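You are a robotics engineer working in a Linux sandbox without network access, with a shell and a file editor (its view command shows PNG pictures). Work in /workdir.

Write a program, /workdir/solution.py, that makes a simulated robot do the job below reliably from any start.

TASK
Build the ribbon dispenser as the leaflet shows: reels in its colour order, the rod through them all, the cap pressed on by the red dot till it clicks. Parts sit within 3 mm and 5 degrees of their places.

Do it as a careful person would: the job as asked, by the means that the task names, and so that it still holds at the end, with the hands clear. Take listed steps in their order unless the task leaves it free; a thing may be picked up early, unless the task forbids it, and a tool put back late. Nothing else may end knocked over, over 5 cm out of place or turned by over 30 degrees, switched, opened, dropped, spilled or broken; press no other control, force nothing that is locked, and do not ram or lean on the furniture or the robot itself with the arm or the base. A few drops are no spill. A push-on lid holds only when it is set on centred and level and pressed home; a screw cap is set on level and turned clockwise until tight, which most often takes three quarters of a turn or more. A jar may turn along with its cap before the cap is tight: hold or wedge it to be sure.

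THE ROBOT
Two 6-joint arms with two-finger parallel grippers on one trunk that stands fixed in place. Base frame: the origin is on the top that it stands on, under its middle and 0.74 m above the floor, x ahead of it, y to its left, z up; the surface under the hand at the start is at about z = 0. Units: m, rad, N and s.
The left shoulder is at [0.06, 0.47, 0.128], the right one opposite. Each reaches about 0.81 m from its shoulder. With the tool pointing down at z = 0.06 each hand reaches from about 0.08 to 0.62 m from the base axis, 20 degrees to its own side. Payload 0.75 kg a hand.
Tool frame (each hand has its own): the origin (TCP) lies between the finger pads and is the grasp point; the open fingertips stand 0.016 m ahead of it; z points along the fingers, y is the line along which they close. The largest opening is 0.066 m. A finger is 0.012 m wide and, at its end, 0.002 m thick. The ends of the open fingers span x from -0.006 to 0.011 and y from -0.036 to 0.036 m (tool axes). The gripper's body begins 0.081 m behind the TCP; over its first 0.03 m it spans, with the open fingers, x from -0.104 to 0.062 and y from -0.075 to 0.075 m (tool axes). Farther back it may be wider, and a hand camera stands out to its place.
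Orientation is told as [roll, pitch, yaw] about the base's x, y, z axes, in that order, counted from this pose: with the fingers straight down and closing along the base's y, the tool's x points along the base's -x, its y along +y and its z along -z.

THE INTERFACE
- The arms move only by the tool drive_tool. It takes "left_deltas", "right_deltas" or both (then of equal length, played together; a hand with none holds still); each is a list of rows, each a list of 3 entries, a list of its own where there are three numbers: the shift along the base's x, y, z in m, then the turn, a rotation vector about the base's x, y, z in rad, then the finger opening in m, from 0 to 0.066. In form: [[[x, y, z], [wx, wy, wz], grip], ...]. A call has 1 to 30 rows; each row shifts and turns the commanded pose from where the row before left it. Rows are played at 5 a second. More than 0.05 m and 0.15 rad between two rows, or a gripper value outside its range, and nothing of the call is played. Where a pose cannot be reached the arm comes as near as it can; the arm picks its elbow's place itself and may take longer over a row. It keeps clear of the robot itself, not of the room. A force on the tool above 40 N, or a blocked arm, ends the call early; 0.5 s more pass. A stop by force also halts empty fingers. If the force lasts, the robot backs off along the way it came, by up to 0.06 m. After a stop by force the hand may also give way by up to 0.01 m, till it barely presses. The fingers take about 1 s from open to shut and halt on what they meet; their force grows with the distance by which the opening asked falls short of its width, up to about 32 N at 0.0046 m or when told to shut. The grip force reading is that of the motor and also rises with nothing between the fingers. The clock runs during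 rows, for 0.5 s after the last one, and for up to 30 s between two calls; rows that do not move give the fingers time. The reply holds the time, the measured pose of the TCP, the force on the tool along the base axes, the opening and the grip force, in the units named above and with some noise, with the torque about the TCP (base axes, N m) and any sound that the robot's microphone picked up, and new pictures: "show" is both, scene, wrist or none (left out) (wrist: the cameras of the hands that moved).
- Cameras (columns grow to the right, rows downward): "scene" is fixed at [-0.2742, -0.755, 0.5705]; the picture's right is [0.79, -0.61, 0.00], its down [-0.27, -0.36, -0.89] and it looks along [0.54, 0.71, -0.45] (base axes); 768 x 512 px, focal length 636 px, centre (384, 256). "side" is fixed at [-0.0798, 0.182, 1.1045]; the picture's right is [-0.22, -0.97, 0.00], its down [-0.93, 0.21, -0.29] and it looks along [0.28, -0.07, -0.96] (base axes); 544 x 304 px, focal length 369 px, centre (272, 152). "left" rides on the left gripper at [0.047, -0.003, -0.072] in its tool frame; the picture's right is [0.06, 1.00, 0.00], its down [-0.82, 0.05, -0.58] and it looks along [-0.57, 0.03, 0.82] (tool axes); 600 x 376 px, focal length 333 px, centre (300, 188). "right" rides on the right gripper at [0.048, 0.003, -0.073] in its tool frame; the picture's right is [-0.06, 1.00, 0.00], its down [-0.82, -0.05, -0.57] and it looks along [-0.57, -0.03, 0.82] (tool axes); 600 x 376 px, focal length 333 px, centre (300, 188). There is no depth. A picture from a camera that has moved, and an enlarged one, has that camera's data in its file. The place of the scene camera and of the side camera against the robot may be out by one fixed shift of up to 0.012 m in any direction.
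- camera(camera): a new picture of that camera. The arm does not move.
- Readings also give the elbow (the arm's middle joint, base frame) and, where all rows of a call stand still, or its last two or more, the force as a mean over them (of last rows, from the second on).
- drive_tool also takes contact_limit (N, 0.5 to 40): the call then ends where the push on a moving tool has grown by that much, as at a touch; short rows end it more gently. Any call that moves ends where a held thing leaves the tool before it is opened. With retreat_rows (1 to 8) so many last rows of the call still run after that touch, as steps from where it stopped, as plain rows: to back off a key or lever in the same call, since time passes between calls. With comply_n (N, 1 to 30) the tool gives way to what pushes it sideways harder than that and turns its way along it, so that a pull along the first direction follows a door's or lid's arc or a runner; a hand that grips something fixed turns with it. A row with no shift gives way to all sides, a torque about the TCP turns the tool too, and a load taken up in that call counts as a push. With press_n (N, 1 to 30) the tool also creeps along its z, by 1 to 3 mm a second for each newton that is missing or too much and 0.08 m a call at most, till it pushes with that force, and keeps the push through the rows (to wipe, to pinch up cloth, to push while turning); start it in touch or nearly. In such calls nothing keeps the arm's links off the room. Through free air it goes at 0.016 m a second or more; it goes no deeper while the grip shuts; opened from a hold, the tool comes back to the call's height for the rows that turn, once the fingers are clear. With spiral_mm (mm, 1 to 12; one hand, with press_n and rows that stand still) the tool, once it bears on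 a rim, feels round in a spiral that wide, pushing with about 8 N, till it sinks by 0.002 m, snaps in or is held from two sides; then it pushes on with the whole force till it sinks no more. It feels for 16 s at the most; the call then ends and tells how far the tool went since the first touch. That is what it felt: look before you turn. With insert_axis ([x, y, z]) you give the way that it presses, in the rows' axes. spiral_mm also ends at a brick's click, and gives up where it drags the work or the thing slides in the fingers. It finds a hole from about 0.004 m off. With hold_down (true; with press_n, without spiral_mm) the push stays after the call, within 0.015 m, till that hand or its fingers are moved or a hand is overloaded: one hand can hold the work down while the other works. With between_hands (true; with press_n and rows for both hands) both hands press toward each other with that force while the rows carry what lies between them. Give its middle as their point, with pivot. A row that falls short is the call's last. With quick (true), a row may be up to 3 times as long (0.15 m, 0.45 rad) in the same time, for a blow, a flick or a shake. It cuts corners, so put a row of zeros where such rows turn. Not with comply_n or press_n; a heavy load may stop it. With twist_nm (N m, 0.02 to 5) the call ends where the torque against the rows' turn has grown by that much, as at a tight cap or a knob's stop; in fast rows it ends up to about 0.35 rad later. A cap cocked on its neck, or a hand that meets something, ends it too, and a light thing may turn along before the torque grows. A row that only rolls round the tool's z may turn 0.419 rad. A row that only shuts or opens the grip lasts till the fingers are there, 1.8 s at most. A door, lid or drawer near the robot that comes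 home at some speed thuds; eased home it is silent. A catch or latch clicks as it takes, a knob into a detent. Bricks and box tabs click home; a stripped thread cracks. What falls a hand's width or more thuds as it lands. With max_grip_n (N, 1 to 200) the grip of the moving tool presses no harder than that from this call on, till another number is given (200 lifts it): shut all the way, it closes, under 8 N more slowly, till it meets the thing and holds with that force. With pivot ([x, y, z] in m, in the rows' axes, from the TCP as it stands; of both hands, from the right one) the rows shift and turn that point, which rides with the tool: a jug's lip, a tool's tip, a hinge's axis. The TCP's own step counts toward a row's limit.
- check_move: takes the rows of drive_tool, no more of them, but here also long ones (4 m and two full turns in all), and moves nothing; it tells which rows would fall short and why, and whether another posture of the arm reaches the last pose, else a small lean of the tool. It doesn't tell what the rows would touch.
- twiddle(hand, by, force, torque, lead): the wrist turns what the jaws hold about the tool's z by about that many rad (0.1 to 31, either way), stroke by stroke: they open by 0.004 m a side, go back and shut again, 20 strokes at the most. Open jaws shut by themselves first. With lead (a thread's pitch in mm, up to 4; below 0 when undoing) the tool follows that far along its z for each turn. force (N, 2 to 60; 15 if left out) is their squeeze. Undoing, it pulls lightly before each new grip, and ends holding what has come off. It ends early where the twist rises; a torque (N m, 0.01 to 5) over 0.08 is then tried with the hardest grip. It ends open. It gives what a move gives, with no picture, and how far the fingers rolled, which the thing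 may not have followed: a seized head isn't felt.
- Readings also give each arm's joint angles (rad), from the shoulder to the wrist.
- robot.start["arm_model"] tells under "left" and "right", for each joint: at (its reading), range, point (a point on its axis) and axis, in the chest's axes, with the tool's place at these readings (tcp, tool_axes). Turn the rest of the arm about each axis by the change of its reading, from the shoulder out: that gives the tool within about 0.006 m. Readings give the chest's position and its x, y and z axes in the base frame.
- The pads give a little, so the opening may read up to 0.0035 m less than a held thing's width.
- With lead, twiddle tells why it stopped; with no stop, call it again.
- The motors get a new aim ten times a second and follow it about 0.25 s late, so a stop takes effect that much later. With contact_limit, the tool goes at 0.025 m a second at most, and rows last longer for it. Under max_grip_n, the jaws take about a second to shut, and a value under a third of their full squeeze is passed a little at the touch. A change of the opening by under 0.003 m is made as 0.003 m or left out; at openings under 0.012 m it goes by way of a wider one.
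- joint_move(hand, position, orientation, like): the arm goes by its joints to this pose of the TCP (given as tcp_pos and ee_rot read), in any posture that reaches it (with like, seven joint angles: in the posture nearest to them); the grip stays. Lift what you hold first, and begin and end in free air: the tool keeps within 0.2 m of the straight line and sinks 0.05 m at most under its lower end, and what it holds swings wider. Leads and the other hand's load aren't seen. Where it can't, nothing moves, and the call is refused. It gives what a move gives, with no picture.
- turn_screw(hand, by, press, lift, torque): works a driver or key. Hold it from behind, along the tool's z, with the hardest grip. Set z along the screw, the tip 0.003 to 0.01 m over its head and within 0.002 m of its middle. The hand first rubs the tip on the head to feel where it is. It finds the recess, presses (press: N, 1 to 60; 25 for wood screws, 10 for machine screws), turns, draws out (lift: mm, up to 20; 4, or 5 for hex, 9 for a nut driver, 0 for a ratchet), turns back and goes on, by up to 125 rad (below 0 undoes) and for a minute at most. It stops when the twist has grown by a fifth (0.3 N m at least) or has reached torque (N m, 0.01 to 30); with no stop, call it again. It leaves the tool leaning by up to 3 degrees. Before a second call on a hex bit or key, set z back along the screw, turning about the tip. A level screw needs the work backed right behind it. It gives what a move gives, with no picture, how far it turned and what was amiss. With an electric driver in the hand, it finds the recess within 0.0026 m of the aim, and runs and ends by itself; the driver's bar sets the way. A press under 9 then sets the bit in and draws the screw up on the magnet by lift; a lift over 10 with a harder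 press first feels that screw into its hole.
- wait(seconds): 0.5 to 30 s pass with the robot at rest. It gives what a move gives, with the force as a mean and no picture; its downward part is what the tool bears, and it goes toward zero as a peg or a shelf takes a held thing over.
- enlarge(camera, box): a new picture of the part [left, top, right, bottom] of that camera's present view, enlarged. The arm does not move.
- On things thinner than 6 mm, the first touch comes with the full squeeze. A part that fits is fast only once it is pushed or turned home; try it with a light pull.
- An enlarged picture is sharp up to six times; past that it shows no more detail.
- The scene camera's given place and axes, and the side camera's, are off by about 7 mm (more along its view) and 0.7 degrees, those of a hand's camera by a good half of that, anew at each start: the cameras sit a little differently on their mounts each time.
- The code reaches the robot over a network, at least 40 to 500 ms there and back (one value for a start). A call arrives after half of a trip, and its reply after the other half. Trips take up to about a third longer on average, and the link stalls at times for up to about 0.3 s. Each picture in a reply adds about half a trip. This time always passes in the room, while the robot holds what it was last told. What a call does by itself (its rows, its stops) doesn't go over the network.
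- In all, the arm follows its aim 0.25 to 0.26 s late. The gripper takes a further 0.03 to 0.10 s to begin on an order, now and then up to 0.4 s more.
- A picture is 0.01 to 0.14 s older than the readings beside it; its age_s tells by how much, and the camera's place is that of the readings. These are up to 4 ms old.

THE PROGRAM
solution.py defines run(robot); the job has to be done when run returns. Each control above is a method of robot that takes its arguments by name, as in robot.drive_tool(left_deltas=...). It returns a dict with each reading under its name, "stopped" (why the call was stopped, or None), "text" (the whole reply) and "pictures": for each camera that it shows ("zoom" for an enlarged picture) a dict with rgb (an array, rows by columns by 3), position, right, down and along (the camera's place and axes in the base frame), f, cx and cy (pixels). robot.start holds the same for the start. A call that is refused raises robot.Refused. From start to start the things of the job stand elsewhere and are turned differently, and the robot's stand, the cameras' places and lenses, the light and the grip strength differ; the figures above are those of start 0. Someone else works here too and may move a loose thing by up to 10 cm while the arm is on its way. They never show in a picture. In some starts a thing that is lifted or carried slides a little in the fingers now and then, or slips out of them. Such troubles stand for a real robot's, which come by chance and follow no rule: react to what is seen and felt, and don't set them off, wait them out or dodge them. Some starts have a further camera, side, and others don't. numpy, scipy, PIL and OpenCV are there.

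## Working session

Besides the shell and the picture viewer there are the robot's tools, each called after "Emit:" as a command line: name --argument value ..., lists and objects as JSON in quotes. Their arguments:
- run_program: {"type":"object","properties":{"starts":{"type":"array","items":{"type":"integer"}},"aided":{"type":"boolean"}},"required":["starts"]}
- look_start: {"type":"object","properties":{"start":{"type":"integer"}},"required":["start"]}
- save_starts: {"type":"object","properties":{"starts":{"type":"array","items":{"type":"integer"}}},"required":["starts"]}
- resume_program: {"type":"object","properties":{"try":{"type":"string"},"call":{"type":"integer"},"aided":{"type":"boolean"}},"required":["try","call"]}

Start 0 reads:
time_s: 0.0
left_tcp_pos: [0.3234, 0.495, 0.2836]
left_ee_rot: [0.002, 0.009, 0.002]
left_force: [-0.5, -0.1, 0.2]
left_moment: [0.01, 0.02, -0.03]
left_opening: 0.0659
left_gripper_force: 0.0
left_joint angles: [-0.093, -0.291, 0.0, 1.693, -0.002, 1.751, -0.093]
left_elbow: [0.031, 0.467, 0.4319]
right_tcp_pos: [0.3959, -0.4696, 0.2044]
right_ee_rot: [0.0, 0.011, -0.002]
right_force: [0.5, 0.8, -0.4]
right_moment: [0.0, 0.03, 0.01]
right_opening: 0.0659
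right_gripper_force: 0.1
right_joint angles: [0.002, -0.066, 0.0, 1.73, 0.0, 1.491, 0.002]
right_elbow: [0.0991, -0.4701, 0.4311]
chest position: [-0.0001, 0.0001, 0.128]
chest axes: [[1.0, 0.0, 0.0], [0.0, 1.0, 0.0], [0.0, 0.0, 1.0]]
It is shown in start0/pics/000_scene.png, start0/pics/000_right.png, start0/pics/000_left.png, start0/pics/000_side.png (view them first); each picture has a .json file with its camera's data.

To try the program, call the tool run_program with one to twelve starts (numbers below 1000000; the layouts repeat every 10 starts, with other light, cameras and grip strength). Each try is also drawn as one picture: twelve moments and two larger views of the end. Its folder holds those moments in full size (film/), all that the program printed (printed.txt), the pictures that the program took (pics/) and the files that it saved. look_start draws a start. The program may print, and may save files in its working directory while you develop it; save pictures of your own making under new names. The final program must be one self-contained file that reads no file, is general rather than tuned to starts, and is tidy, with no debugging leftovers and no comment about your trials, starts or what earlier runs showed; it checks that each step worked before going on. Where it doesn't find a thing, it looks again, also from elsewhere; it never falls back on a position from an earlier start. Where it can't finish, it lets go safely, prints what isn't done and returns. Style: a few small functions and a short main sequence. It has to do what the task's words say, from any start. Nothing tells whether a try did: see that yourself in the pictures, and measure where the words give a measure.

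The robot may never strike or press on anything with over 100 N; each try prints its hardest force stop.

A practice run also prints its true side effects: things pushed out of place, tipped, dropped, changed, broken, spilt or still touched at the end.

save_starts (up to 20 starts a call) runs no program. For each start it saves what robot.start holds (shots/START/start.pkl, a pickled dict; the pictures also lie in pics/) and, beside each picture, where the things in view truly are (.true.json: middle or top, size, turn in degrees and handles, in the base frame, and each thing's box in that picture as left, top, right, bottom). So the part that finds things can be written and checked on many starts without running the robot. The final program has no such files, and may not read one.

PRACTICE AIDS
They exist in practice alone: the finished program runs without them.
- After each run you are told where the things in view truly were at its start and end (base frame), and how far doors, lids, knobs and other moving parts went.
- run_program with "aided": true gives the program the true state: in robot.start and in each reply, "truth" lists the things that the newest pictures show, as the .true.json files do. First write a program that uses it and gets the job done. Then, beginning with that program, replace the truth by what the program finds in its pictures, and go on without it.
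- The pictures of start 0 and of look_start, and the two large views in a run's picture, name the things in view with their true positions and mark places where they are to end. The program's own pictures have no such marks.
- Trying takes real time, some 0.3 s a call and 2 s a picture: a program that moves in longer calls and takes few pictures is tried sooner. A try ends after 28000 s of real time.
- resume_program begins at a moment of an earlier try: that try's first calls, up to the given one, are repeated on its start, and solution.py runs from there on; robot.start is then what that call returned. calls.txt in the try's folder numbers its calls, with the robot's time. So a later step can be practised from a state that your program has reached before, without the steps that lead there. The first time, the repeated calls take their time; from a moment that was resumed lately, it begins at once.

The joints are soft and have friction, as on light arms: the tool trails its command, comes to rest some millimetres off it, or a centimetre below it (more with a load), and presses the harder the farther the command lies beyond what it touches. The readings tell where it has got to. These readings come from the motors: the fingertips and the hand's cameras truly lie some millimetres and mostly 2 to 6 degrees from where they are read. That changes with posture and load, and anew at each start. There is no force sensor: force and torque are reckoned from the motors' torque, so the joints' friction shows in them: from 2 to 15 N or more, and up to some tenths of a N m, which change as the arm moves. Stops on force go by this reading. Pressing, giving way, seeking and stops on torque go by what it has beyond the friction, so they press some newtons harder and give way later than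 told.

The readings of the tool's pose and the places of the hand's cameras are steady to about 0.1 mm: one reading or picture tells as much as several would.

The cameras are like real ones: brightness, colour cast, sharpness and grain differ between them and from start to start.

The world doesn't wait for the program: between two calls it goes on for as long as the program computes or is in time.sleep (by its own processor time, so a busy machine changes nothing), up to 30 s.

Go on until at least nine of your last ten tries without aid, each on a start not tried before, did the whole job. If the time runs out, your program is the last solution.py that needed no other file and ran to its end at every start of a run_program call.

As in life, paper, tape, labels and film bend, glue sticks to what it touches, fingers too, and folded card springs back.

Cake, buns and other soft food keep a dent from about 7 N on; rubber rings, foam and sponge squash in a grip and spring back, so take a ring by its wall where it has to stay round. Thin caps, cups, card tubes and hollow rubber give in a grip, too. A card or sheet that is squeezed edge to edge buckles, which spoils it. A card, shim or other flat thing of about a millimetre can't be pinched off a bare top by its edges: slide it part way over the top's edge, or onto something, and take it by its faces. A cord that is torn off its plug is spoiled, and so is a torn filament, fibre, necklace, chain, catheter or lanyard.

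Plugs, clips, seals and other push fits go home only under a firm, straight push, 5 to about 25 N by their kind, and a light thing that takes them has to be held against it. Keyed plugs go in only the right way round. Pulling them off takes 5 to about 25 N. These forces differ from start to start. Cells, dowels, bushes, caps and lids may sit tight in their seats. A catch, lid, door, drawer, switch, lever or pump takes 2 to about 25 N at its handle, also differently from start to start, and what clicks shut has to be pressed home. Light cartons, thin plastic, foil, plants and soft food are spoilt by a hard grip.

```bash
cd /workdir; ls -laR . | head -50; cat start0/pics/*.json; nproc; free -g; python3 -c "import cv2, scipy, numpy; print(cv2.__version__, scipy.__version__, numpy.__version__)"
```

```text
.:
total 16
drwxr-xr-x  4 agent agent 4096 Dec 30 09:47 .
drwxr-xr-x 22 root  root  4096 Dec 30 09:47 ..
drwxr-xr-x  2 agent agent 4096 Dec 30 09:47 pics
drwxr-xr-x  3 agent agent 4096 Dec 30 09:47 start0

./pics:
total 8
drwxr-xr-x 2 agent agent 4096 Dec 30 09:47 .
drwxr-xr-x 4 agent agent 4096 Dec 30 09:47 ..

./start0:
total 12
drwxr-xr-x 3 agent agent 4096 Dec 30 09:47 .
drwxr-xr-x 4 agent agent 4096 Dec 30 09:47 ..
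drwxr-xr-x 2 agent agent 4096 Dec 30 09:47 pics

./start0/pics:
total 1488
drwxr-xr-x 2 agent agent   4096 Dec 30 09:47 .
drwxr-xr-x 3 agent agent   4096 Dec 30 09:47 ..
-rw-r--r-- 1 agent agent    197 Jan  1  1970 000_left.json
-rw-r--r-- 1 agent agent 276146 Jan  1  1970 000_left.png
-rw-r--r-- 1 agent agent    201 Jan  1  1970 000_right.json
-rw-r--r-- 1 agent agent 269845 Jan  1  1970 000_right.png
-rw-r--r-- 1 agent agent    199 Jan  1  1970 000_scene.json
-rw-r--r-- 1 agent agent 653051 Jan  1  1970 000_scene.png
-rw-r--r-- 1 agent agent    199 Jan  1  1970 000_side.json
-rw-r--r-- 1 agent agent 292945 Jan  1  1970 000_side.png
{"position": [0.2768, 0.4921, 0.356], "right": [-0.0621, 0.9981, 0.0011], "down": [0.8222, 0.0504, 0.5671], "along": [0.5659, 0.0361, -0.8236], "f": 332.9, "cx": 300.0, "cy": 188.0, "age_s": 0.027}{"position": [0.3487, -0.4672, 0.2787], "right": [0.0615, 0.9981, -0.0013], "down": [0.8232, -0.0499, 0.5655], "along": [0.5644, -0.0359, -0.8248], "f": 332.9, "cx": 300.0, "cy": 188.0, "age_s": 0.029}{"position": [-0.2742, -0.755, 0.5705], "right": [0.7935, -0.6086, 0.0], "down": [-0.2743, -0.3577, -0.8926], "along": [0.5432, 0.7083, -0.4508], "f": 636.2, "cx": 384.0, "cy": 256.0, "age_s": 0.042}{"position": [-0.0798, 0.182, 1.1045], "right": [-0.2236, -0.9747, 0.0], "down": [-0.9321, 0.2139, -0.2923], "along": [0.2849, -0.0654, -0.9563], "f": 369.4, "cx": 272.0, "cy": 152.0, "age_s": 0.046}2
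               total        used        free      shared  buff/cache   available
Mem:               3           0           3           0           0           3
Swap:              0           0           0
4.12.0 1.16.1 2.3.5
```

View /workdir/start0/pics/000_scene.png

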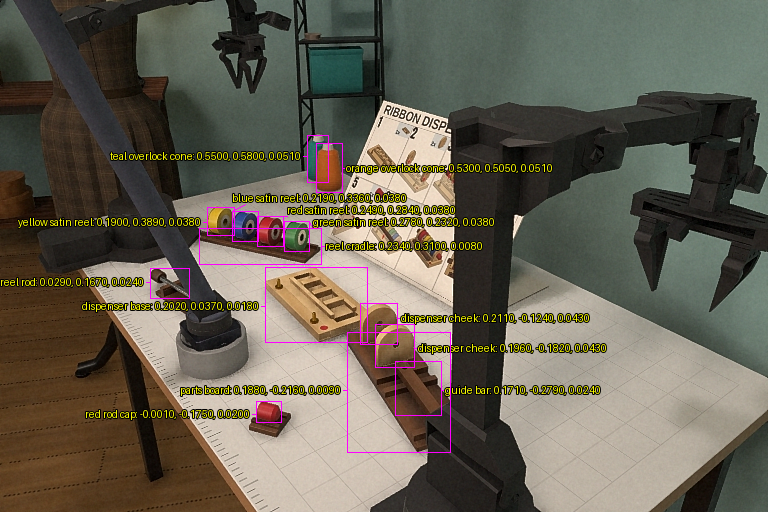

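View /workdir/start0/pics/000_right.png

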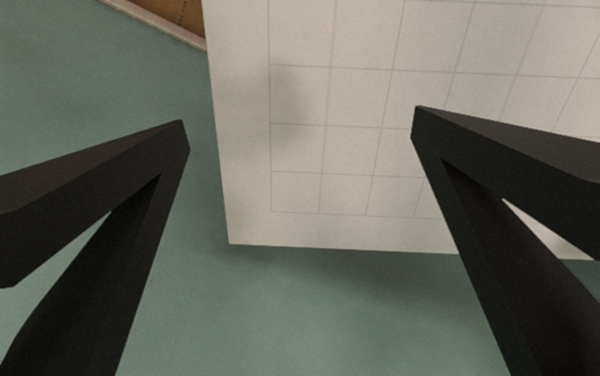

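View /workdir/start0/pics/000_left.png

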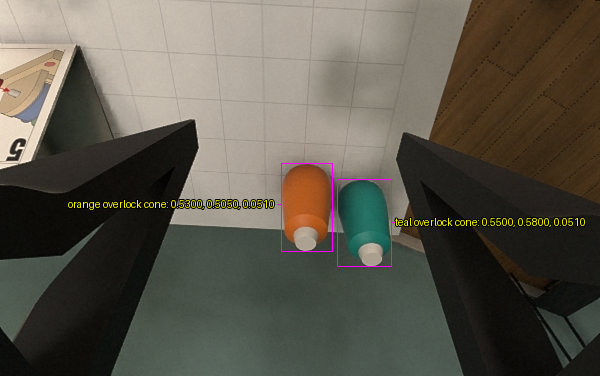

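View /workdir/start0/pics/000_side.png

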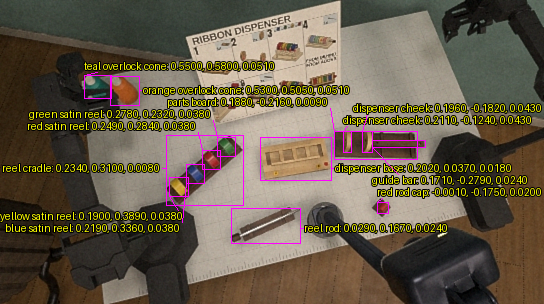

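Emit:
save_starts --starts '[0,1,2,3,4,5,6,7,8,9,10,11,12,13,14,15,16,17,18,19]'

```text
shots/0: start.pkl, pics/000_scene.true.json, pics/000_right.true.json, pics/000_left.true.json, pics/000_side.true.json
shots/1: start.pkl, pics/000_scene.true.json, pics/000_right.true.json, pics/000_left.true.json, pics/000_side.true.json
shots/2: start.pkl, pics/000_scene.true.json, pics/000_right.true.json, pics/000_left.true.json, pics/000_side.true.json
shots/3: start.pkl, pics/000_scene.true.json, pics/000_right.true.json, pics/000_left.true.json, pics/000_side.true.json
shots/4: start.pkl, pics/000_scene.true.json, pics/000_right.true.json, pics/000_left.true.json, pics/000_side.true.json
shots/5: start.pkl, pics/000_scene.true.json, pics/000_right.true.json, pics/000_left.true.json, pics/000_side.true.json
shots/6: start.pkl, pics/000_scene.true.json, pics/000_right.true.json, pics/000_left.true.json, pics/000_side.true.json
shots/7: start.pkl, pics/000_scene.true.json, pics/000_right.true.json, pics/000_left.true.json, pics/000_side.true.json
shots/8: start.pkl, pics/000_scene.true.json, pics/000_right.true.json, pics/000_left.true.json, pics/000_side.true.json
shots/9: start.pkl, pics/000_scene.true.json, pics/000_right.true.json, pics/000_left.true.json, pics/000_side.true.json
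shots/10: start.pkl, pics/000_scene.true.json, pics/000_right.true.json, pics/000_left.true.json, pics/000_side.true.json
shots/11: start.pkl, pics/000_scene.true.json, pics/000_right.true.json, pics/000_left.true.json, pics/000_side.true.json
shots/12: start.pkl, pics/000_scene.true.json, pics/000_right.true.json, pics/000_left.true.json, pics/000_side.true.json
shots/13: start.pkl, pics/000_scene.true.json, pics/000_right.true.json, pics/000_left.true.json, pics/000_side.true.json
shots/14: start.pkl, pics/000_scene.true.json, pics/000_right.true.json, pics/000_left.true.json, pics/000_side.true.json
shots/15: start.pkl, pics/000_scene.true.json, pics/000_right.true.json, pics/000_left.true.json, pics/000_side.true.json
shots/16: start.pkl, pics/000_scene.true.json, pics/000_right.true.json, pics/000_left.true.json, pics/000_side.true.json
shots/17: start.pkl, pics/000_scene.true.json, pics/000_right.true.json, pics/000_left.true.json, pics/000_side.true.json
shots/18: start.pkl, pics/000_scene.true.json, pics/000_right.true.json, pics/000_left.true.json, pics/000_side.true.json
shots/19: start.pkl, pics/000_scene.true.json, pics/000_right.true.json, pics/000_left.true.json, pics/000_side.true.json
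```

```bash
cd /workdir; ls shots/0 shots/0/pics; cat shots/0/pics/000_scene.true.json; echo; python3 -c "
import pickle
s=pickle.load(open('shots/0/start.pkl','rb'))
for k,v in s.items():
    if k=='pictures':
        for c,p in v.items(): print(c,{a:(b.shape if hasattr(b,'shape') else b) for a,b in p.items()})
    else: print(k,v)
"
```

```text
shots/0:
pics
start.pkl

shots/0/pics:
000_left.json
000_left.png
000_left.true.json
000_right.json
000_right.png
000_right.true.json
000_scene.json
000_scene.png
000_scene.true.json
000_side.json
000_side.png
000_side.true.json
{"time_s": 0.0, "things": [{"name": "dispenser base", "centre": [0.202, 0.037, 0.018], "size": [0.2, 0.1, 0.035], "yaw": -94.0, "tilt": 0, "foot_top_z": [0.0, 0.035], "box": [265, 267, 367, 342]}, {"name": "dispenser cheek", "centre": [0.211, -0.124, 0.043], "size": [0.012, 0.056, 0.069], "yaw": -104.0, "tilt": 0, "foot_top_z": [0.008, 0.077], "box": [360, 303, 397, 344]}, {"name": "dispenser cheek", "centre": [0.196, -0.182, 0.043], "size": [0.012, 0.056, 0.069], "yaw": -104.0, "tilt": 0, "foot_top_z": [0.008, 0.077], "box": [375, 324, 414, 367]}, {"name": "red satin reel", "centre": [0.249, 0.284, 0.038], "size": [0.024, 0.056, 0.056], "yaw": -61.0, "tilt": 0, "foot_top_z": [0.01, 0.066], "box": [257, 216, 283, 246]}, {"name": "yellow satin reel", "centre": [0.19, 0.389, 0.038], "size": [0.024, 0.056, 0.056], "yaw": -61.0, "tilt": 0, "foot_top_z": [0.01, 0.066], "box": [207, 207, 234, 235]}, {"name": "green satin reel", "centre": [0.278, 0.232, 0.038], "size": [0.024, 0.056, 0.056], "yaw": -61.0, "tilt": 0, "foot_top_z": [0.01, 0.066], "box": [284, 221, 309, 251]}, {"name": "blue satin reel", "centre": [0.219, 0.336, 0.038], "size": [0.024, 0.056, 0.056], "yaw": -61.0, "tilt": 0, "foot_top_z": [0.01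, 0.066], "box": [232, 211, 258, 241]}, {"name": "guide bar", "centre": [0.171, -0.279, 0.024], "size": [0.156, 0.018, 0.012], "yaw": -104.0, "tilt": 0, "foot_top_z": [0.018, 0.03], "box": [395, 361, 441, 415]}, {"name": "reel rod", "centre": [0.029, 0.167, 0.024], "size": [0.022, 0.022, 0.213], "yaw": 10.0, "tilt": 90, "foot_top_z": [0.011, 0.037], "box": [150, 268, 189, 298]}, {"name": "red rod cap", "centre": [-0.001, -0.175, 0.02], "size": [0.022, 0.022, 0.025], "yaw": 123.0, "tilt": 90, "foot_top_z": [0.009, 0.031], "box": [256, 401, 281, 422]}, {"name": "orange overlock cone", "centre": [0.53, 0.505, 0.051], "size": [0.066, 0.066, 0.101], "yaw": -90.0, "tilt": 0, "foot_top_z": [0.0, 0.101], "box": [316, 143, 342, 192]}, {"name": "teal overlock cone", "centre": [0.55, 0.58, 0.051], "size": [0.066, 0.066, 0.101], "yaw": -90.0, "tilt": 0, "foot_top_z": [0.0, 0.101], "box": [307, 135, 328, 182]}, {"name": "reel cradle", "centre": [0.234, 0.31, 0.008], "size": [0.25, 0.064, 0.016], "yaw": -61.0, "tilt": 0, "foot_top_z": [0.0, 0.016], "box": [199, 228, 321, 264]}, {"name": "parts board", "centre": [0.188, -0.216, 0.009], "size": [0.25, 0.08, 0.018], "yaw": -104.0, "tilt": 0, "foot_top_z": [0.0, 0.018], "box": [347, 332, 450, 452]}]}
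stopped None
text time_s: 0.0
left_tcp_pos: [0.3234, 0.495, 0.2836]
left_ee_rot: [0.002, 0.009, 0.002]
left_force: [-0.5, -0.1, 0.2]
left_moment: [0.01, 0.02, -0.03]
left_opening: 0.0659
left_gripper_force: 0.0
left_joint angles: [-0.093, -0.291, 0.0, 1.693, -0.002, 1.751, -0.093]
left_elbow: [0.031, 0.467, 0.4319]
right_tcp_pos: [0.3959, -0.4696, 0.2044]
right_ee_rot: [0.0, 0.011, -0.002]
right_force: [0.5, 0.8, -0.4]
right_moment: [0.0, 0.03, 0.01]
right_opening: 0.0659
right_gripper_force: 0.1
right_joint angles: [0.002, -0.066, 0.0, 1.73, 0.0, 1.491, 0.002]
right_elbow: [0.0991, -0.4701, 0.4311]
chest position: [-0.0001, 0.0001, 0.128]
chest axes: [[1.0, 0.0, 0.0], [0.0, 1.0, 0.0], [0.0, 0.0, 1.0]]
time_s 0.0
left_tcp_pos [0.3234, 0.495, 0.2836]
left_ee_rot [0.002, 0.009, 0.002]
left_force [-0.5, -0.1, 0.2]
left_moment [0.01, 0.02, -0.03]
left_opening 0.0659
left_gripper_force 0.0
left_joint angles [-0.093, -0.291, 0.0, 1.693, -0.002, 1.751, -0.093]
left_elbow [0.031, 0.467, 0.4319]
right_tcp_pos [0.3959, -0.4696, 0.2044]
right_ee_rot [0.0, 0.011, -0.002]
right_force [0.5, 0.8, -0.4]
right_moment [0.0, 0.03, 0.01]
right_opening 0.0659
right_gripper_force 0.1
right_joint angles [0.002, -0.066, 0.0, 1.73, 0.0, 1.491, 0.002]
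right_elbow [0.0991, -0.4701, 0.4311]
chest position [-0.0001, 0.0001, 0.128]
chest axes [[1.0, 0.0, 0.0], [0.0, 1.0, 0.0], [0.0, 0.0, 1.0]]
scene {'position': (3,), 'right': (3,), 'down': (3,), 'along': (3,), 'f': 636.2, 'cx': 384.0, 'cy': 256.0, 'age_s': 0.042, 'rgb': (512, 768, 3)}
right {'position': (3,), 'right': (3,), 'down': (3,), 'along': (3,), 'f': 332.9, 'cx': 300.0, 'cy': 188.0, 'age_s': 0.029, 'rgb': (376, 600, 3)}
left {'position': (3,), 'right': (3,), 'down': (3,), 'along': (3,), 'f': 332.9, 'cx': 300.0, 'cy': 188.0, 'age_s': 0.027, 'rgb': (376, 600, 3)}
side {'position': (3,), 'right': (3,), 'down': (3,), 'along': (3,), 'f': 369.4, 'cx': 272.0, 'cy': 152.0, 'age_s': 0.046, 'rgb': (304, 544, 3)}
arm_model {'left': {'at': [-0.09285, -0.29217, 0.0, 1.69279, -0.00262, 1.75004, -0.09233], 'range': [[-3.05433, 3.05433], [-1.81514, 1.22173], [0.0, 0.0], [0.03491, 3.10669], [-3.05433, 3.05433], [-1.8326, 2.19911], [-3.05433, 3.05433]], 'point': [[0.06, 0.47, -0.048], [0.06, 0.47, 0.0], [0.06, 0.47, 0.0], [0.0307, 0.4673, 0.3045], [0.227, 0.4855, 0.3383], [0.3251, 0.4947, 0.3553], [0.3242, 0.4948, 0.2505]], 'axis': [[0.0, 0.0, -1.0], [-0.0926, 0.9957, 0.0], [0.0, 0.0, 0.0], [-0.0926, 0.9957, 0.0], [-0.9813, -0.0913, -0.1693], [-0.0931, 0.9957, 0.0026], [0.0093, -0.0017, 1.0]], 'slides': [False, False, False, False, False, False, False], 'tcp': [0.3234, 0.495, 0.1555], 'tool_axes': [[-1.0, -0.0018, 0.0085], [-0.0018, 1.0, 0.0017], [-0.0085, 0.0017, -1.0]]}, 'right': {'at': [0.00087, -0.06685, 0.0, 1.72927, 0.0007, 1.49069, 0.00227], 'range': [[-3.05433, 3.05433], [-1.81514, 1.22173], [0.0, 0.0], [0.03491, 3.10669], [-3.05433, 3.05433], [-1.8326, 2.19911], [-3.05433, 3.05433]], 'point': [[0.06, -0.47, -0.048], [0.06, -0.47, 0.0], [0.06, -0.47, 0.0], [0.0994, -0.47, 0.3033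], [0.2986, -0.4698, 0.285], [0.3981, -0.4697, 0.2759], [0.3969, -0.4696, 0.1712]], 'axis': [[0.0, 0.0, 1.0], [-0.0009, 1.0, 0.0], [0.0, 0.0, 0.0], [-0.0009, 1.0, 0.0], [0.9958, 0.0009, -0.0915], [-0.0008, 1.0, 0.0007], [-0.0115, 0.0007, -0.9999]], 'slides': [False, False, False, False, False, False, False], 'tcp': [0.3959, -0.4696, 0.0762], 'tool_axes': [[-0.9999, 0.0022, 0.0107], [0.0022, 1.0, 0.0007], [-0.0107, 0.0007, -0.9999]]}}
```

```bash
cd /workdir; mkdir -p dev; cat > dev/mont.py <<'E'
import cv2, numpy as np, sys
def mont(files, cols, out, scale=1.0):
    ims=[cv2.imread(f) if isinstance(f,str) else f for f in files]
    ims=[cv2.resize(i,None,fx=scale,fy=scale,interpolation=cv2.INTER_AREA if scale<1 else cv2.INTER_CUBIC) for i in ims]
    h=max(i.shape[0] for i in ims); w=max(i.shape[1] for i in ims)
    rows=(len(ims)+cols-1)//cols
    M=np.zeros((rows*h,cols*w,3),np.uint8)
    for k,i in enumerate(ims):
        r,c=divmod(k,cols); M[r*h:r*h+i.shape[0],c*w:c*w+i.shape[1]]=i
    cv2.imwrite(out,M)
if __name__=='__main__':
    mont(sys.argv[4:],int(sys.argv[2]),sys.argv[1],float(sys.argv[3]))
E
python3 dev/mont.py dev/m1.png 2 1 shots/{0,1,2,3,4,5}/pics/000_scene.png; python3 dev/mont.py dev/m2.png 2 1 shots/{6,7,8,9,10,11}/pics/000_scene.png; ls shots/*/pics/000_side.png
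```

```text
shots/0/pics/000_side.png
shots/1/pics/000_side.png
shots/10/pics/000_side.png
shots/11/pics/000_side.png
shots/12/pics/000_side.png
shots/13/pics/000_side.png
shots/14/pics/000_side.png
shots/15/pics/000_side.png
shots/16/pics/000_side.png
shots/17/pics/000_side.png
shots/18/pics/000_side.png
shots/19/pics/000_side.png
shots/2/pics/000_side.png
shots/3/pics/000_side.png
shots/4/pics/000_side.png
shots/5/pics/000_side.png
shots/6/pics/000_side.png
shots/7/pics/000_side.png
shots/8/pics/000_side.png
shots/9/pics/000_side.png
```

View /workdir/dev/m1.png

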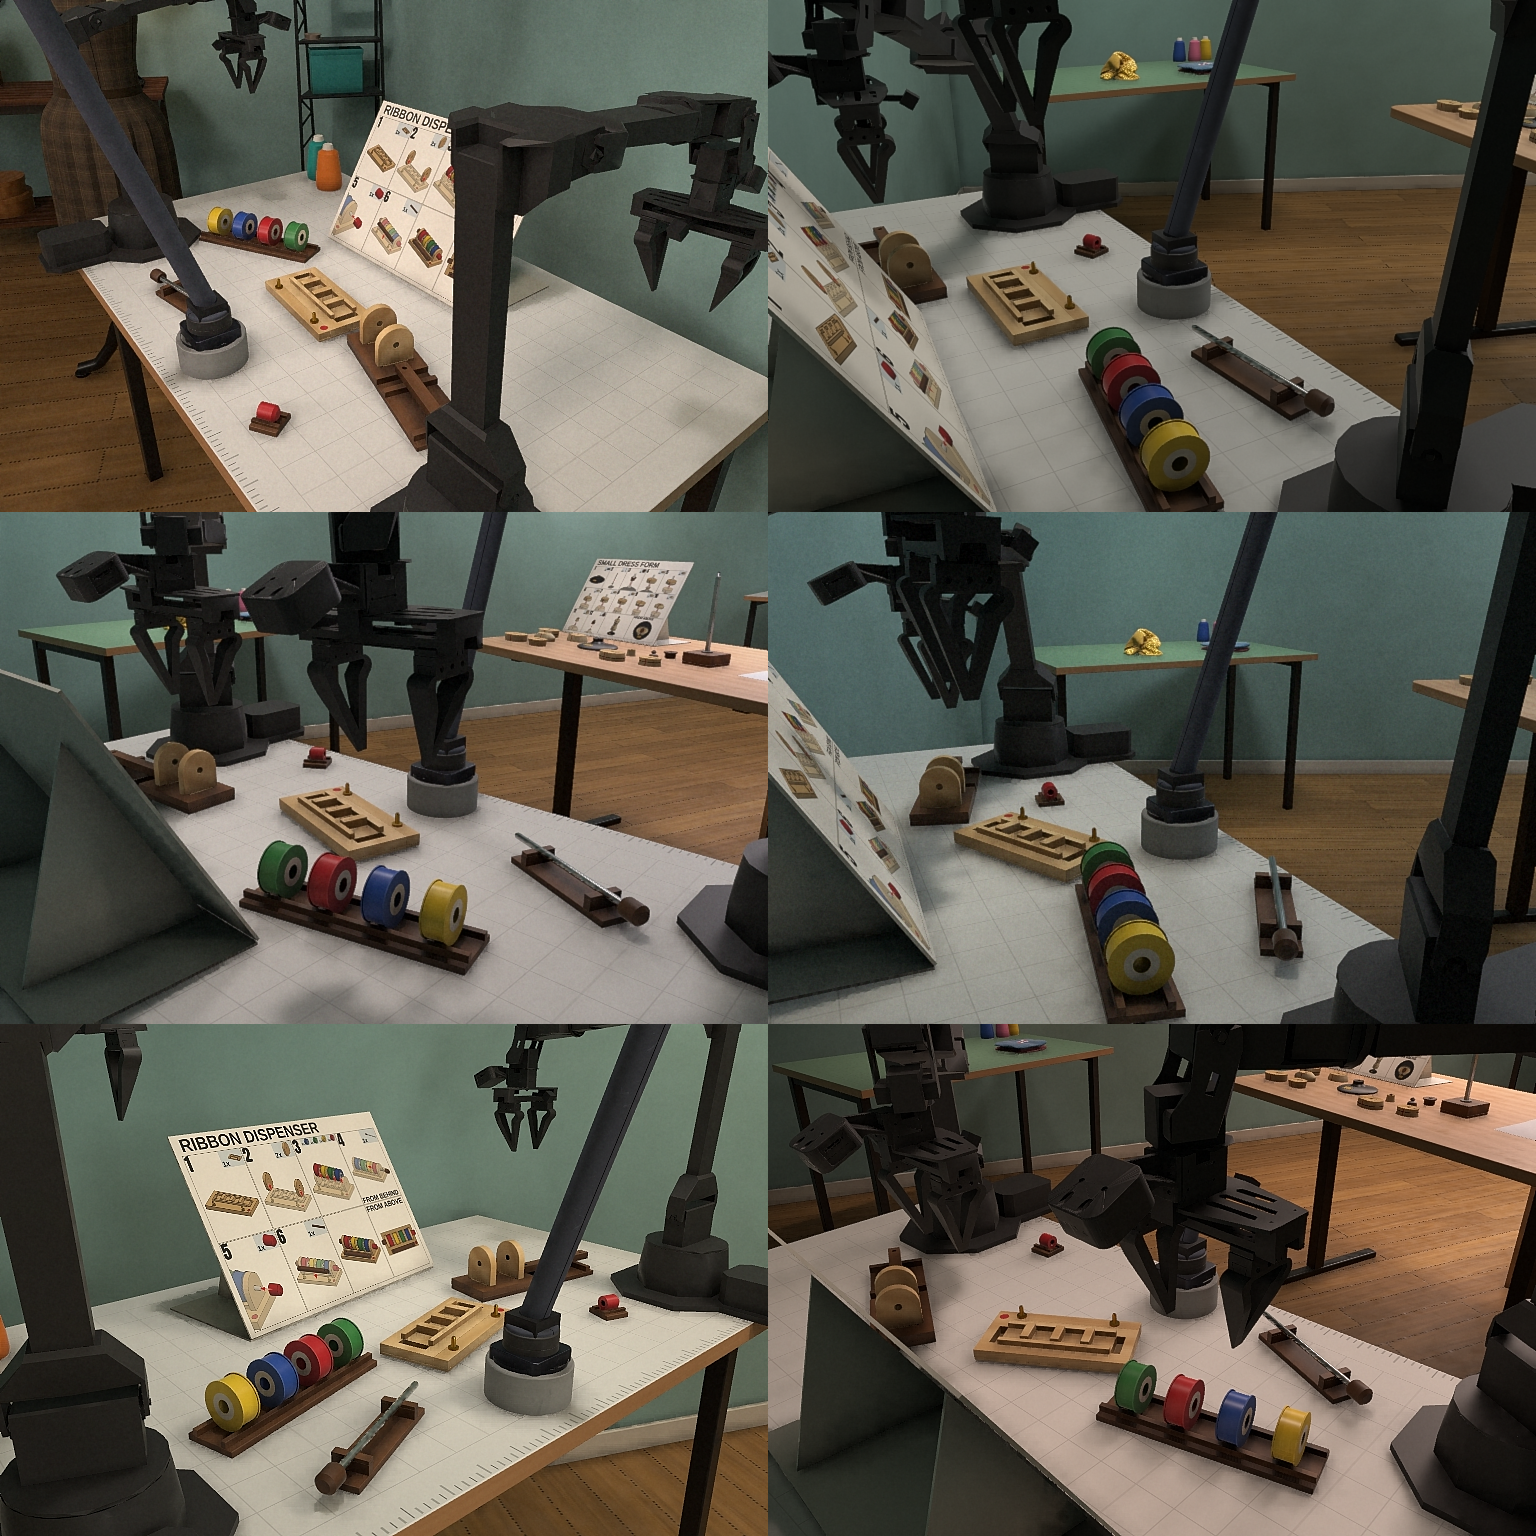

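View /workdir/dev/m2.png

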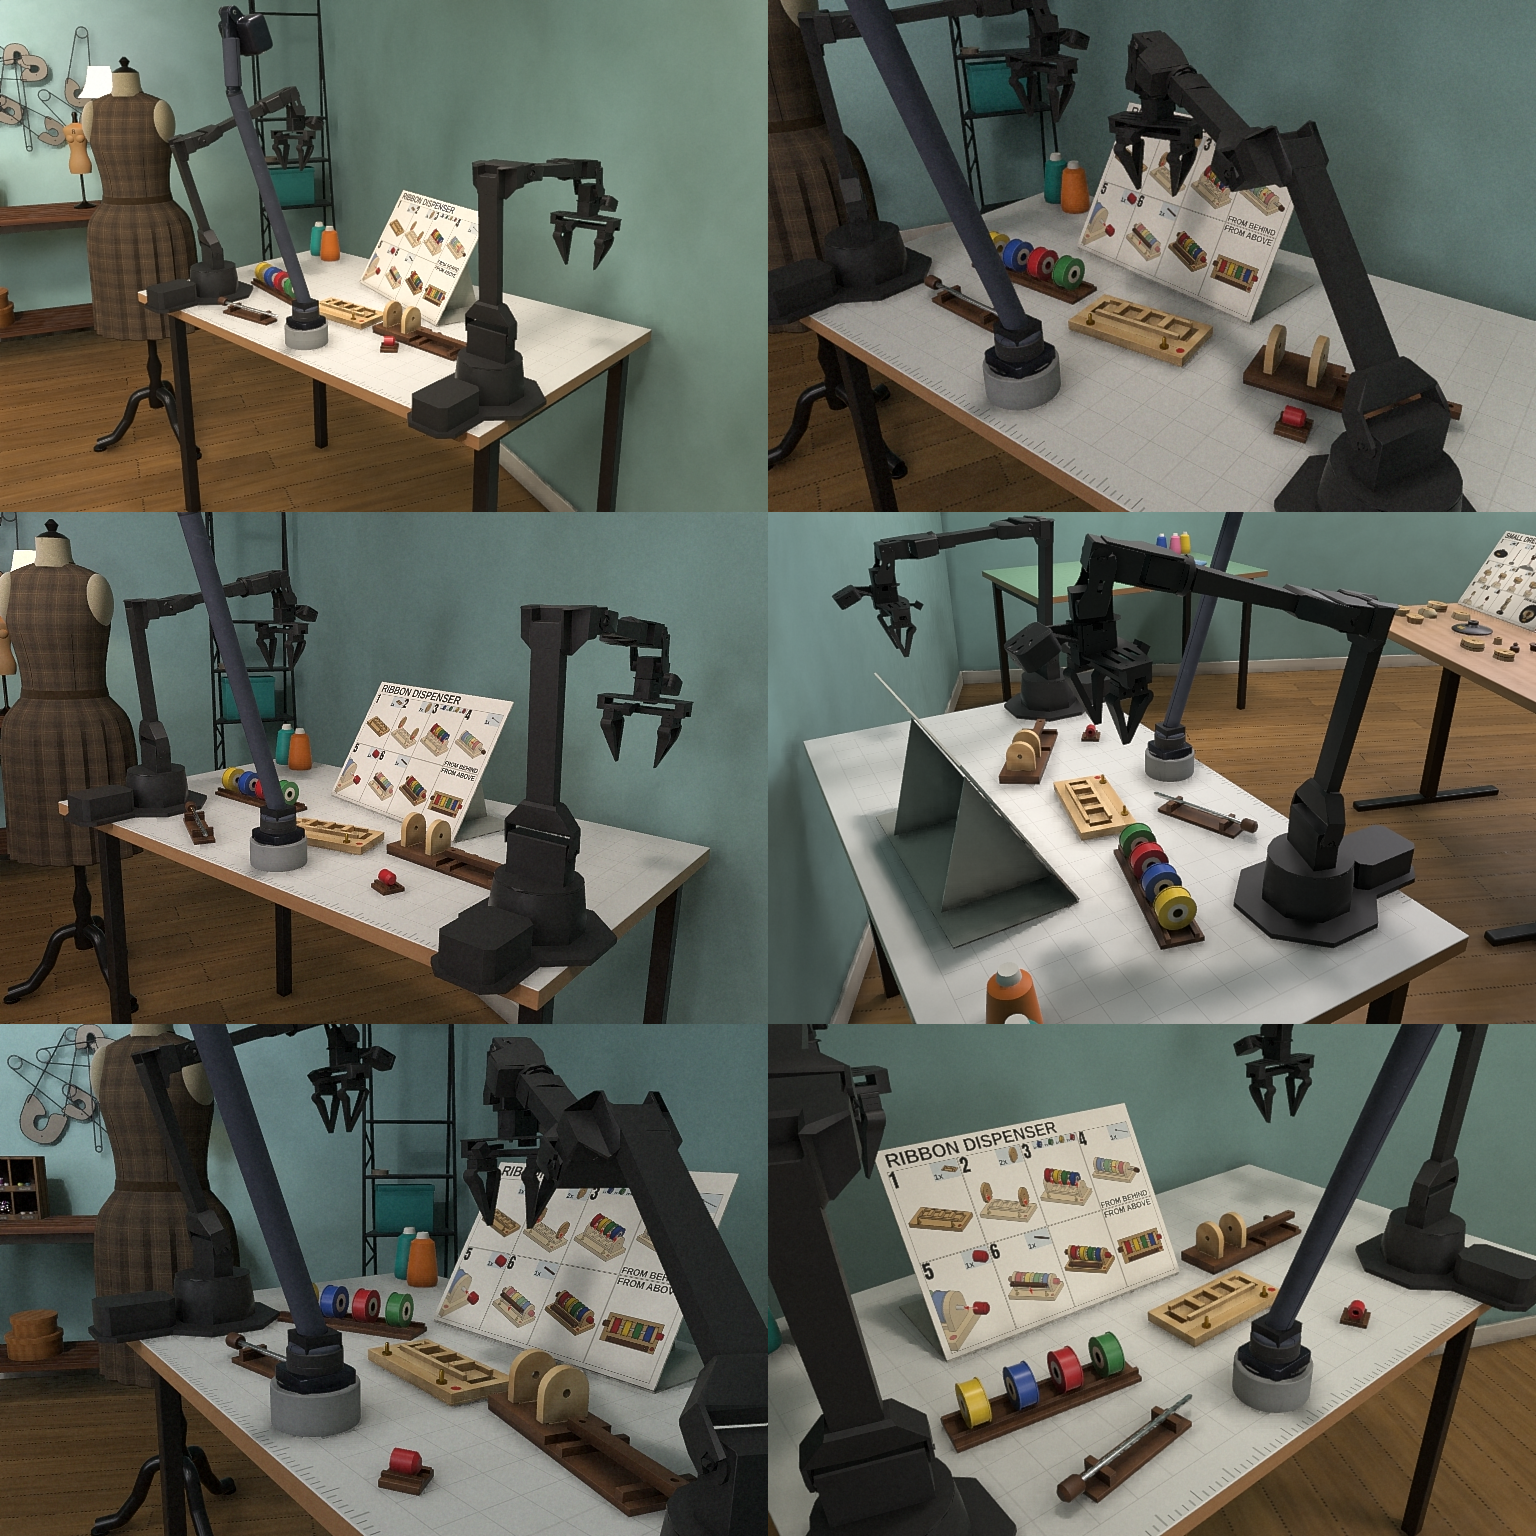

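```bash
cd /workdir; python3 - <<'E'
import json,pickle
for s in range(20):
    th={}
    for c in ['scene','side']:
        d=json.load(open(f'shots/{s}/pics/000_{c}.true.json'))
        for t in d['things']: th[(t['name'],tuple(t['centre']))]=t
    st=pickle.load(open(f'shots/{s}/start.pkl','rb'))
    print('START',s,'L',st['left_tcp_pos'],'R',st['right_tcp_pos'],'scene',st['pictures']['scene']['position'].round(2),'side',st['pictures']['side']['position'].round(2))
    if s<11:
      for t in th.values(): print('   ',t['name'],t['centre'],t['size'] if s<3 else '',t['yaw'])
E
```

```text
START 0 L [0.3234, 0.495, 0.2836] R [0.3959, -0.4696, 0.2044] scene [-0.27 -0.76  0.57] side [-0.08  0.18  1.1 ]
    dispenser base [0.202, 0.037, 0.018] [0.2, 0.1, 0.035] -94.0
    dispenser cheek [0.211, -0.124, 0.043] [0.012, 0.056, 0.069] -104.0
    dispenser cheek [0.196, -0.182, 0.043] [0.012, 0.056, 0.069] -104.0
    red satin reel [0.249, 0.284, 0.038] [0.024, 0.056, 0.056] -61.0
    yellow satin reel [0.19, 0.389, 0.038] [0.024, 0.056, 0.056] -61.0
    green satin reel [0.278, 0.232, 0.038] [0.024, 0.056, 0.056] -61.0
    blue satin reel [0.219, 0.336, 0.038] [0.024, 0.056, 0.056] -61.0
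    guide bar [0.171, -0.279, 0.024] [0.156, 0.018, 0.012] -104.0
    reel rod [0.029, 0.167, 0.024] [0.022, 0.022, 0.213] 10.0
    red rod cap [-0.001, -0.175, 0.02] [0.022, 0.022, 0.025] 123.0
    orange overlock cone [0.53, 0.505, 0.051] [0.066, 0.066, 0.101] -90.0
    teal overlock cone [0.55, 0.58, 0.051] [0.066, 0.066, 0.101] -90.0
    reel cradle [0.234, 0.31, 0.008] [0.25, 0.064, 0.016] -61.0
    parts board [0.188, -0.216, 0.009] [0.25, 0.08, 0.018] -104.0
START 1 L [0.2712, 0.2282, 0.3348] R [0.3522, -0.0387, 0.215] scene [0.45 0.75 0.43] side [-0.24  0.64  0.61]
    dispenser base [0.183, -0.087, 0.018] [0.2, 0.1, 0.035] -89.0
    dispenser cheek [0.308, -0.195, 0.043] [0.012, 0.056, 0.069] -88.0
    dispenser cheek [0.31, -0.255, 0.043] [0.012, 0.056, 0.069] -88.0
    red satin reel [0.168, 0.205, 0.038] [0.024, 0.056, 0.056] -99.0
    yellow satin reel [0.186, 0.323, 0.038] [0.024, 0.056, 0.056] -99.0
    green satin reel [0.159, 0.146, 0.038] [0.024, 0.056, 0.056] -99.0
    blue satin reel [0.177, 0.264, 0.038] [0.024, 0.056, 0.056] -99.0
    guide bar [0.313, -0.355, 0.024] [0.156, 0.018, 0.012] -88.0
    reel rod [0.022, 0.214, 0.024] [0.022, 0.022, 0.213] 8.0
    red rod cap [0.024, -0.224, 0.02] [0.022, 0.022, 0.025] 115.0
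    leaflet [0.417, 0.077, 0.133] [0.42, 0.193, 0.265] -93.0
    parts board [0.311, -0.29, 0.009] [0.25, 0.08, 0.018] -88.0
    reel cradle [0.173, 0.235, 0.008] [0.25, 0.064, 0.016] -99.0
    rod rest [0.024, 0.21, 0.012] [0.16, 0.04, 0.024] -82.0
    orange overlock cone [0.53, 0.405, 0.051] [0.066, 0.066, 0.101] -90.0
    cap rest [0.024, -0.224, 0.006] [0.04, 0.04, 0.012] -65.0
START 2 L [0.362, 0.2099, 0.2163] R [0.3469, -0.0716, 0.2145] scene [0.76 0.56 0.38] side [-0.37  0.48  0.67]
    dispenser base [0.149, -0.046, 0.018] [0.2, 0.1, 0.035] -107.0
    dispenser cheek [0.223, -0.265, 0.043] [0.012, 0.056, 0.069] -88.0
    dispenser cheek [0.225, -0.325, 0.043] [0.012, 0.056, 0.069] -88.0
    red satin reel [0.32, 0.104, 0.038] [0.024, 0.056, 0.056] -77.0
    yellow satin reel [0.292, 0.221, 0.038] [0.024, 0.056, 0.056] -77.0
    green satin reel [0.333, 0.046, 0.038] [0.024, 0.056, 0.056] -77.0
    blue satin reel [0.306, 0.163, 0.038] [0.024, 0.056, 0.056] -77.0
    guide bar [0.228, -0.425, 0.024] [0.156, 0.018, 0.012] -88.0
    reel rod [0.11, 0.257, 0.024] [0.022, 0.022, 0.213] -25.0
    red rod cap [-0.008, -0.265, 0.02] [0.022, 0.022, 0.025] 120.0
    leaflet [0.491, -0.124, 0.133] [0.42, 0.193, 0.265] -92.0
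    reel cradle [0.313, 0.133, 0.008] [0.25, 0.064, 0.016] -77.0
    orange overlock cone [0.53, 0.405, 0.051] [0.066, 0.066, 0.101] -90.0
    rod rest [0.109, 0.253, 0.012] [0.16, 0.04, 0.024] -115.0
    parts board [0.226, -0.36, 0.009] [0.25, 0.08, 0.018] -88.0
    teal overlock cone [0.55, 0.48, 0.051] [0.066, 0.066, 0.101] -90.0
START 3 L [0.3243, 0.2651, 0.2809] R [0.288, -0.0345, 0.2148] scene [0.42 0.76 0.35] side [-0.18  0.45  0.84]
    dispenser base [0.176, -0.06, 0.018]  -63.0
    dispenser cheek [0.262, -0.234, 0.043]  -106.0
    dispenser cheek [0.245, -0.292, 0.043]  -106.0
    red satin reel [0.162, 0.17, 0.038]  -104.0
    yellow satin reel [0.191, 0.287, 0.038]  -104.0
    green satin reel [0.147, 0.112, 0.038]  -104.0
    blue satin reel [0.176, 0.228, 0.038]  -104.0
    guide bar [0.217, -0.388, 0.024]  -106.0
    reel rod [0.003, 0.222, 0.024]  -32.0
    red rod cap [0.1, -0.238, 0.02]  82.0
    leaflet [0.427, -0.042, 0.133]  -92.0
    reel cradle [0.169, 0.199, 0.008]  -104.0
    orange overlock cone [0.53, 0.405, 0.051]  -90.0
    cap rest [0.1, -0.238, 0.006]  -98.0
    parts board [0.236, -0.325, 0.009]  -106.0
    teal overlock cone [0.55, 0.48, 0.051]  -90.0
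START 4 L [0.3302, 0.3491, 0.3236] R [0.3955, -0.4704, 0.2043] scene [-0.44  0.6   0.4 ] side [-0.17  0.05  1.03]
    dispenser base [0.173, -0.049, 0.018]  -73.0
    dispenser cheek [0.267, -0.218, 0.043]  -98.0
    dispenser cheek [0.258, -0.277, 0.043]  -98.0
    red satin reel [0.178, 0.183, 0.038]  -75.0
    yellow satin reel [0.147, 0.3, 0.038]  -75.0
    green satin reel [0.193, 0.125, 0.038]  -75.0
    blue satin reel [0.162, 0.241, 0.038]  -75.0
    guide bar [0.244, -0.376, 0.024]  -98.0
    reel rod [0.028, 0.206, 0.024]  24.0
    red rod cap [0.075, -0.286, 0.02]  73.0
    parts board [0.253, -0.312, 0.009]  -98.0
    orange overlock cone [0.53, 0.455, 0.051]  -90.0
    reel cradle [0.17, 0.212, 0.008]  -75.0
    teal overlock cone [0.55, 0.53, 0.051]  -90.0
    cap rest [0.075, -0.286, 0.006]  -107.0
START 5 L [0.3445, 0.2868, 0.2437] R [0.351, -0.0447, 0.214] scene [0.7  0.56 0.51] side [-0.07  0.    1.04]
    dispenser base [0.202, -0.045, 0.018]  -58.0
    dispenser cheek [0.326, -0.224, 0.043]  -118.0
    dispenser cheek [0.298, -0.277, 0.043]  -118.0
    red satin reel [0.223, 0.182, 0.038]  -76.0
    yellow satin reel [0.194, 0.298, 0.038]  -76.0
    green satin reel [0.238, 0.124, 0.038]  -76.0
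    blue satin reel [0.208, 0.24, 0.038]  -76.0
    guide bar [0.251, -0.365, 0.024]  -118.0
    reel rod [0.024, 0.224, 0.024]  -23.0
    red rod cap [0.015, -0.286, 0.02]  94.0
    leaflet [0.464, 0.063, 0.133]  -95.0
    reel cradle [0.216, 0.211, 0.008]  -76.0
    orange overlock cone [0.53, 0.405, 0.051]  -90.0
    parts board [0.281, -0.307, 0.009]  -118.0
    teal overlock cone [0.55, 0.48, 0.051]  -90.0
    rod rest [0.023, 0.22, 0.012]  -113.0
START 6 L [0.3075, 0.4009, 0.346] R [0.3961, -0.4699, 0.2042] scene [-0.98 -1.19  0.62] side [-0.11  0.09  1.12]
    dispenser base [0.181, 0.062, 0.018]  -87.0
    dispenser cheek [0.186, -0.1, 0.043]  -91.0
    dispenser cheek [0.184, -0.16, 0.043]  -91.0
    red satin reel [0.188, 0.317, 0.038]  -101.0
    yellow satin reel [0.211, 0.435, 0.038]  -101.0
    green satin reel [0.177, 0.258, 0.038]  -101.0
    blue satin reel [0.2, 0.376, 0.038]  -101.0
    guide bar [0.183, -0.26, 0.024]  -91.0
    reel rod [0.01, 0.242, 0.024]  7.0
    red rod cap [0.098, -0.172, 0.02]  127.0
    reel cradle [0.194, 0.347, 0.008]  -101.0
    orange overlock cone [0.53, 0.505, 0.051]  -90.0
    parts board [0.184, -0.195, 0.009]  -91.0
    teal overlock cone [0.55, 0.58, 0.051]  -90.0
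START 7 L [0.3664, 0.3164, 0.2659] R [0.2897, -0.005, 0.214] scene [-0.48 -0.58  0.55] side [ 0.09 -0.52  1.35]
    dispenser base [0.204, -0.039, 0.018]  -83.0
    dispenser cheek [0.232, -0.254, 0.043]  -81.0
    dispenser cheek [0.242, -0.313, 0.043]  -81.0
    red satin reel [0.233, 0.2, 0.038]  -88.0
    yellow satin reel [0.228, 0.32, 0.038]  -88.0
    green satin reel [0.235, 0.14, 0.038]  -88.0
    blue satin reel [0.23, 0.26, 0.038]  -88.0
    guide bar [0.258, -0.412, 0.024]  -81.0
    reel rod [0.085, 0.223, 0.024]  -1.0
    red rod cap [0.144, -0.329, 0.02]  101.0
    leaflet [0.447, 0.036, 0.133]  -97.0
    orange overlock cone [0.53, 0.405, 0.051]  -90.0
    reel cradle [0.231, 0.23, 0.008]  -88.0
    teal overlock cone [0.55, 0.48, 0.051]  -90.0
    rod rest [0.086, 0.218, 0.012]  -91.0
    parts board [0.247, -0.347, 0.009]  -81.0
START 8 L [0.3825, 0.4132, 0.3035] R [0.3957, -0.4698, 0.2049] scene [-0.78 -0.89  0.45] side [-0.07  0.2   1.1 ]
    dispenser base [0.143, 0.023, 0.018]  -75.0
    dispenser cheek [0.201, -0.144, 0.043]  -95.0
    dispenser cheek [0.195, -0.204, 0.043]  -95.0
    red satin reel [0.23, 0.293, 0.038]  -90.0
    yellow satin reel [0.231, 0.413, 0.038]  -90.0
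    green satin reel [0.23, 0.233, 0.038]  -90.0
    blue satin reel [0.231, 0.353, 0.038]  -90.0
    guide bar [0.187, -0.304, 0.024]  -95.0
    reel rod [0.008, 0.249, 0.024]  -28.0
    red rod cap [0.035, -0.22, 0.02]  71.0
    orange overlock cone [0.53, 0.505, 0.051]  -90.0
    reel cradle [0.23, 0.323, 0.008]  -90.0
    teal overlock cone [0.55, 0.58, 0.051]  -90.0
    parts board [0.192, -0.239, 0.009]  -95.0
START 9 L [0.3363, 0.3788, 0.3106] R [0.3961, -0.4694, 0.2048] scene [0.69 1.08 0.65] side [-0.07  0.01  1.09]
    dispenser base [0.206, 0.063, 0.018]  -101.0
    dispenser cheek [0.268, -0.128, 0.043]  -123.0
    dispenser cheek [0.236, -0.178, 0.043]  -123.0
    red satin reel [0.236, 0.311, 0.038]  -104.0
    yellow satin reel [0.265, 0.427, 0.038]  -104.0
    green satin reel [0.222, 0.252, 0.038]  -104.0
    blue satin reel [0.25, 0.369, 0.038]  -104.0
    guide bar [0.182, -0.262, 0.024]  -123.0
    reel rod [0.058, 0.201, 0.024]  23.0
    red rod cap [0.062, -0.232, 0.02]  58.0
    reel cradle [0.243, 0.34, 0.008]  -104.0
    orange overlock cone [0.53, 0.505, 0.051]  -90.0
    parts board [0.217, -0.208, 0.009]  -123.0
    leaflet [0.452, 0.094, 0.133]  -88.0
    teal overlock cone [0.55, 0.58, 0.051]  -90.0
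    rod rest [0.061, 0.197, 0.012]  -67.0
START 10 L [0.3157, 0.4759, 0.33] R [0.2902, 0.0061, 0.2143] scene [-0.36 -0.66  0.32] side [0.16 0.15 1.08]
    dispenser base [0.202, 0.037, 0.018]  -94.0
    dispenser cheek [0.211, -0.124, 0.043]  -104.0
    dispenser cheek [0.196, -0.182, 0.043]  -104.0
    red satin reel [0.249, 0.284, 0.038]  -61.0
    yellow satin reel [0.19, 0.389, 0.038]  -61.0
    green satin reel [0.278, 0.232, 0.038]  -61.0
    blue satin reel [0.219, 0.336, 0.038]  -61.0
    guide bar [0.171, -0.279, 0.024]  -104.0
    reel rod [0.029, 0.167, 0.024]  10.0
    red rod cap [-0.001, -0.175, 0.02]  123.0
    leaflet [0.47, 0.051, 0.133]  -88.0
    parts board [0.188, -0.216, 0.009]  -104.0
    orange overlock cone [0.53, 0.505, 0.051]  -90.0
    rod rest [0.03, 0.163, 0.012]  -80.0
    reel cradle [0.234, 0.31, 0.008]  -61.0
    teal overlock cone [0.55, 0.58, 0.051]  -90.0
START 11 L [0.3193, 0.3766, 0.305] R [0.3961, -0.4696, 0.205] scene [-0.43  0.57  0.54] side [-0.24  0.12  1.38]
START 12 L [0.2906, 0.2032, 0.2797] R [0.3512, -0.0467, 0.2138] scene [-0.31  0.64  0.48] side [-0.04  0.09  1.05]
START 13 L [0.3543, 0.35, 0.2589] R [0.29, -0.0121, 0.2149] scene [0.36 0.8  0.32] side [-0.12  0.03  1.04]
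START 14 L [0.3326, 0.3417, 0.2788] R [0.3955, -0.4705, 0.2044] scene [-0.55  0.85  0.7 ] side [-0.26  0.1   1.36]
START 15 L [0.3802, 0.3883, 0.2753] R [0.3958, -0.4703, 0.2042] scene [-0.38 -0.72  0.46] side [-0.06  0.2   1.04]
START 16 L [0.2633, 0.3258, 0.3384] R [0.3963, -0.4699, 0.2043] scene [-0.98 -1.23  0.48] side [ 0.08 -0.07  1.15]
START 17 L [0.4006, 0.396, 0.2652] R [0.29, -0.0002, 0.2139] scene [-0.47 -0.62  0.55] side [0.25 0.07 1.11]
START 18 L [0.314, 0.4451, 0.2969] R [0.3959, -0.4699, 0.205] scene [-1.04 -1.14  0.66] side [-0.14  0.01  1.11]
START 19 L [0.2834, 0.4397, 0.3444] R [0.3961, -0.4695, 0.2049] scene [-0.45 -0.68  0.39] side [-0.13  0.11  1.07]
```

```bash
cd /workdir; python3 dev/mont.py dev/m1.png 3 1 shots/{0,1,2,3,4,5,6,7,8,9,10,11,14,16,17}/pics/000_side.png
cat > solution.py <<'E'
import numpy as np
from PIL import Image
def run(robot):
    for t in robot.start.get('truth', []): print(t)
    for i,b in enumerate([[160,85,440,320],[170,110,305,200],[285,95,420,185],[195,195,330,315],[300,180,435,270],[370,270,515,370],[440,205,600,290],[570,255,645,305],[300,340,450,490],[180,290,390,440]]):
        r=robot.enlarge(camera='scene', box=b)
        p=r['pictures']['zoom']; print(p['rgb'].shape, p['f'],p['cx'],p['cy'])
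        Image.fromarray(p['rgb']).save(f'z{i}.png')
    print(r['text'])
E
```

```text
(no output)
```

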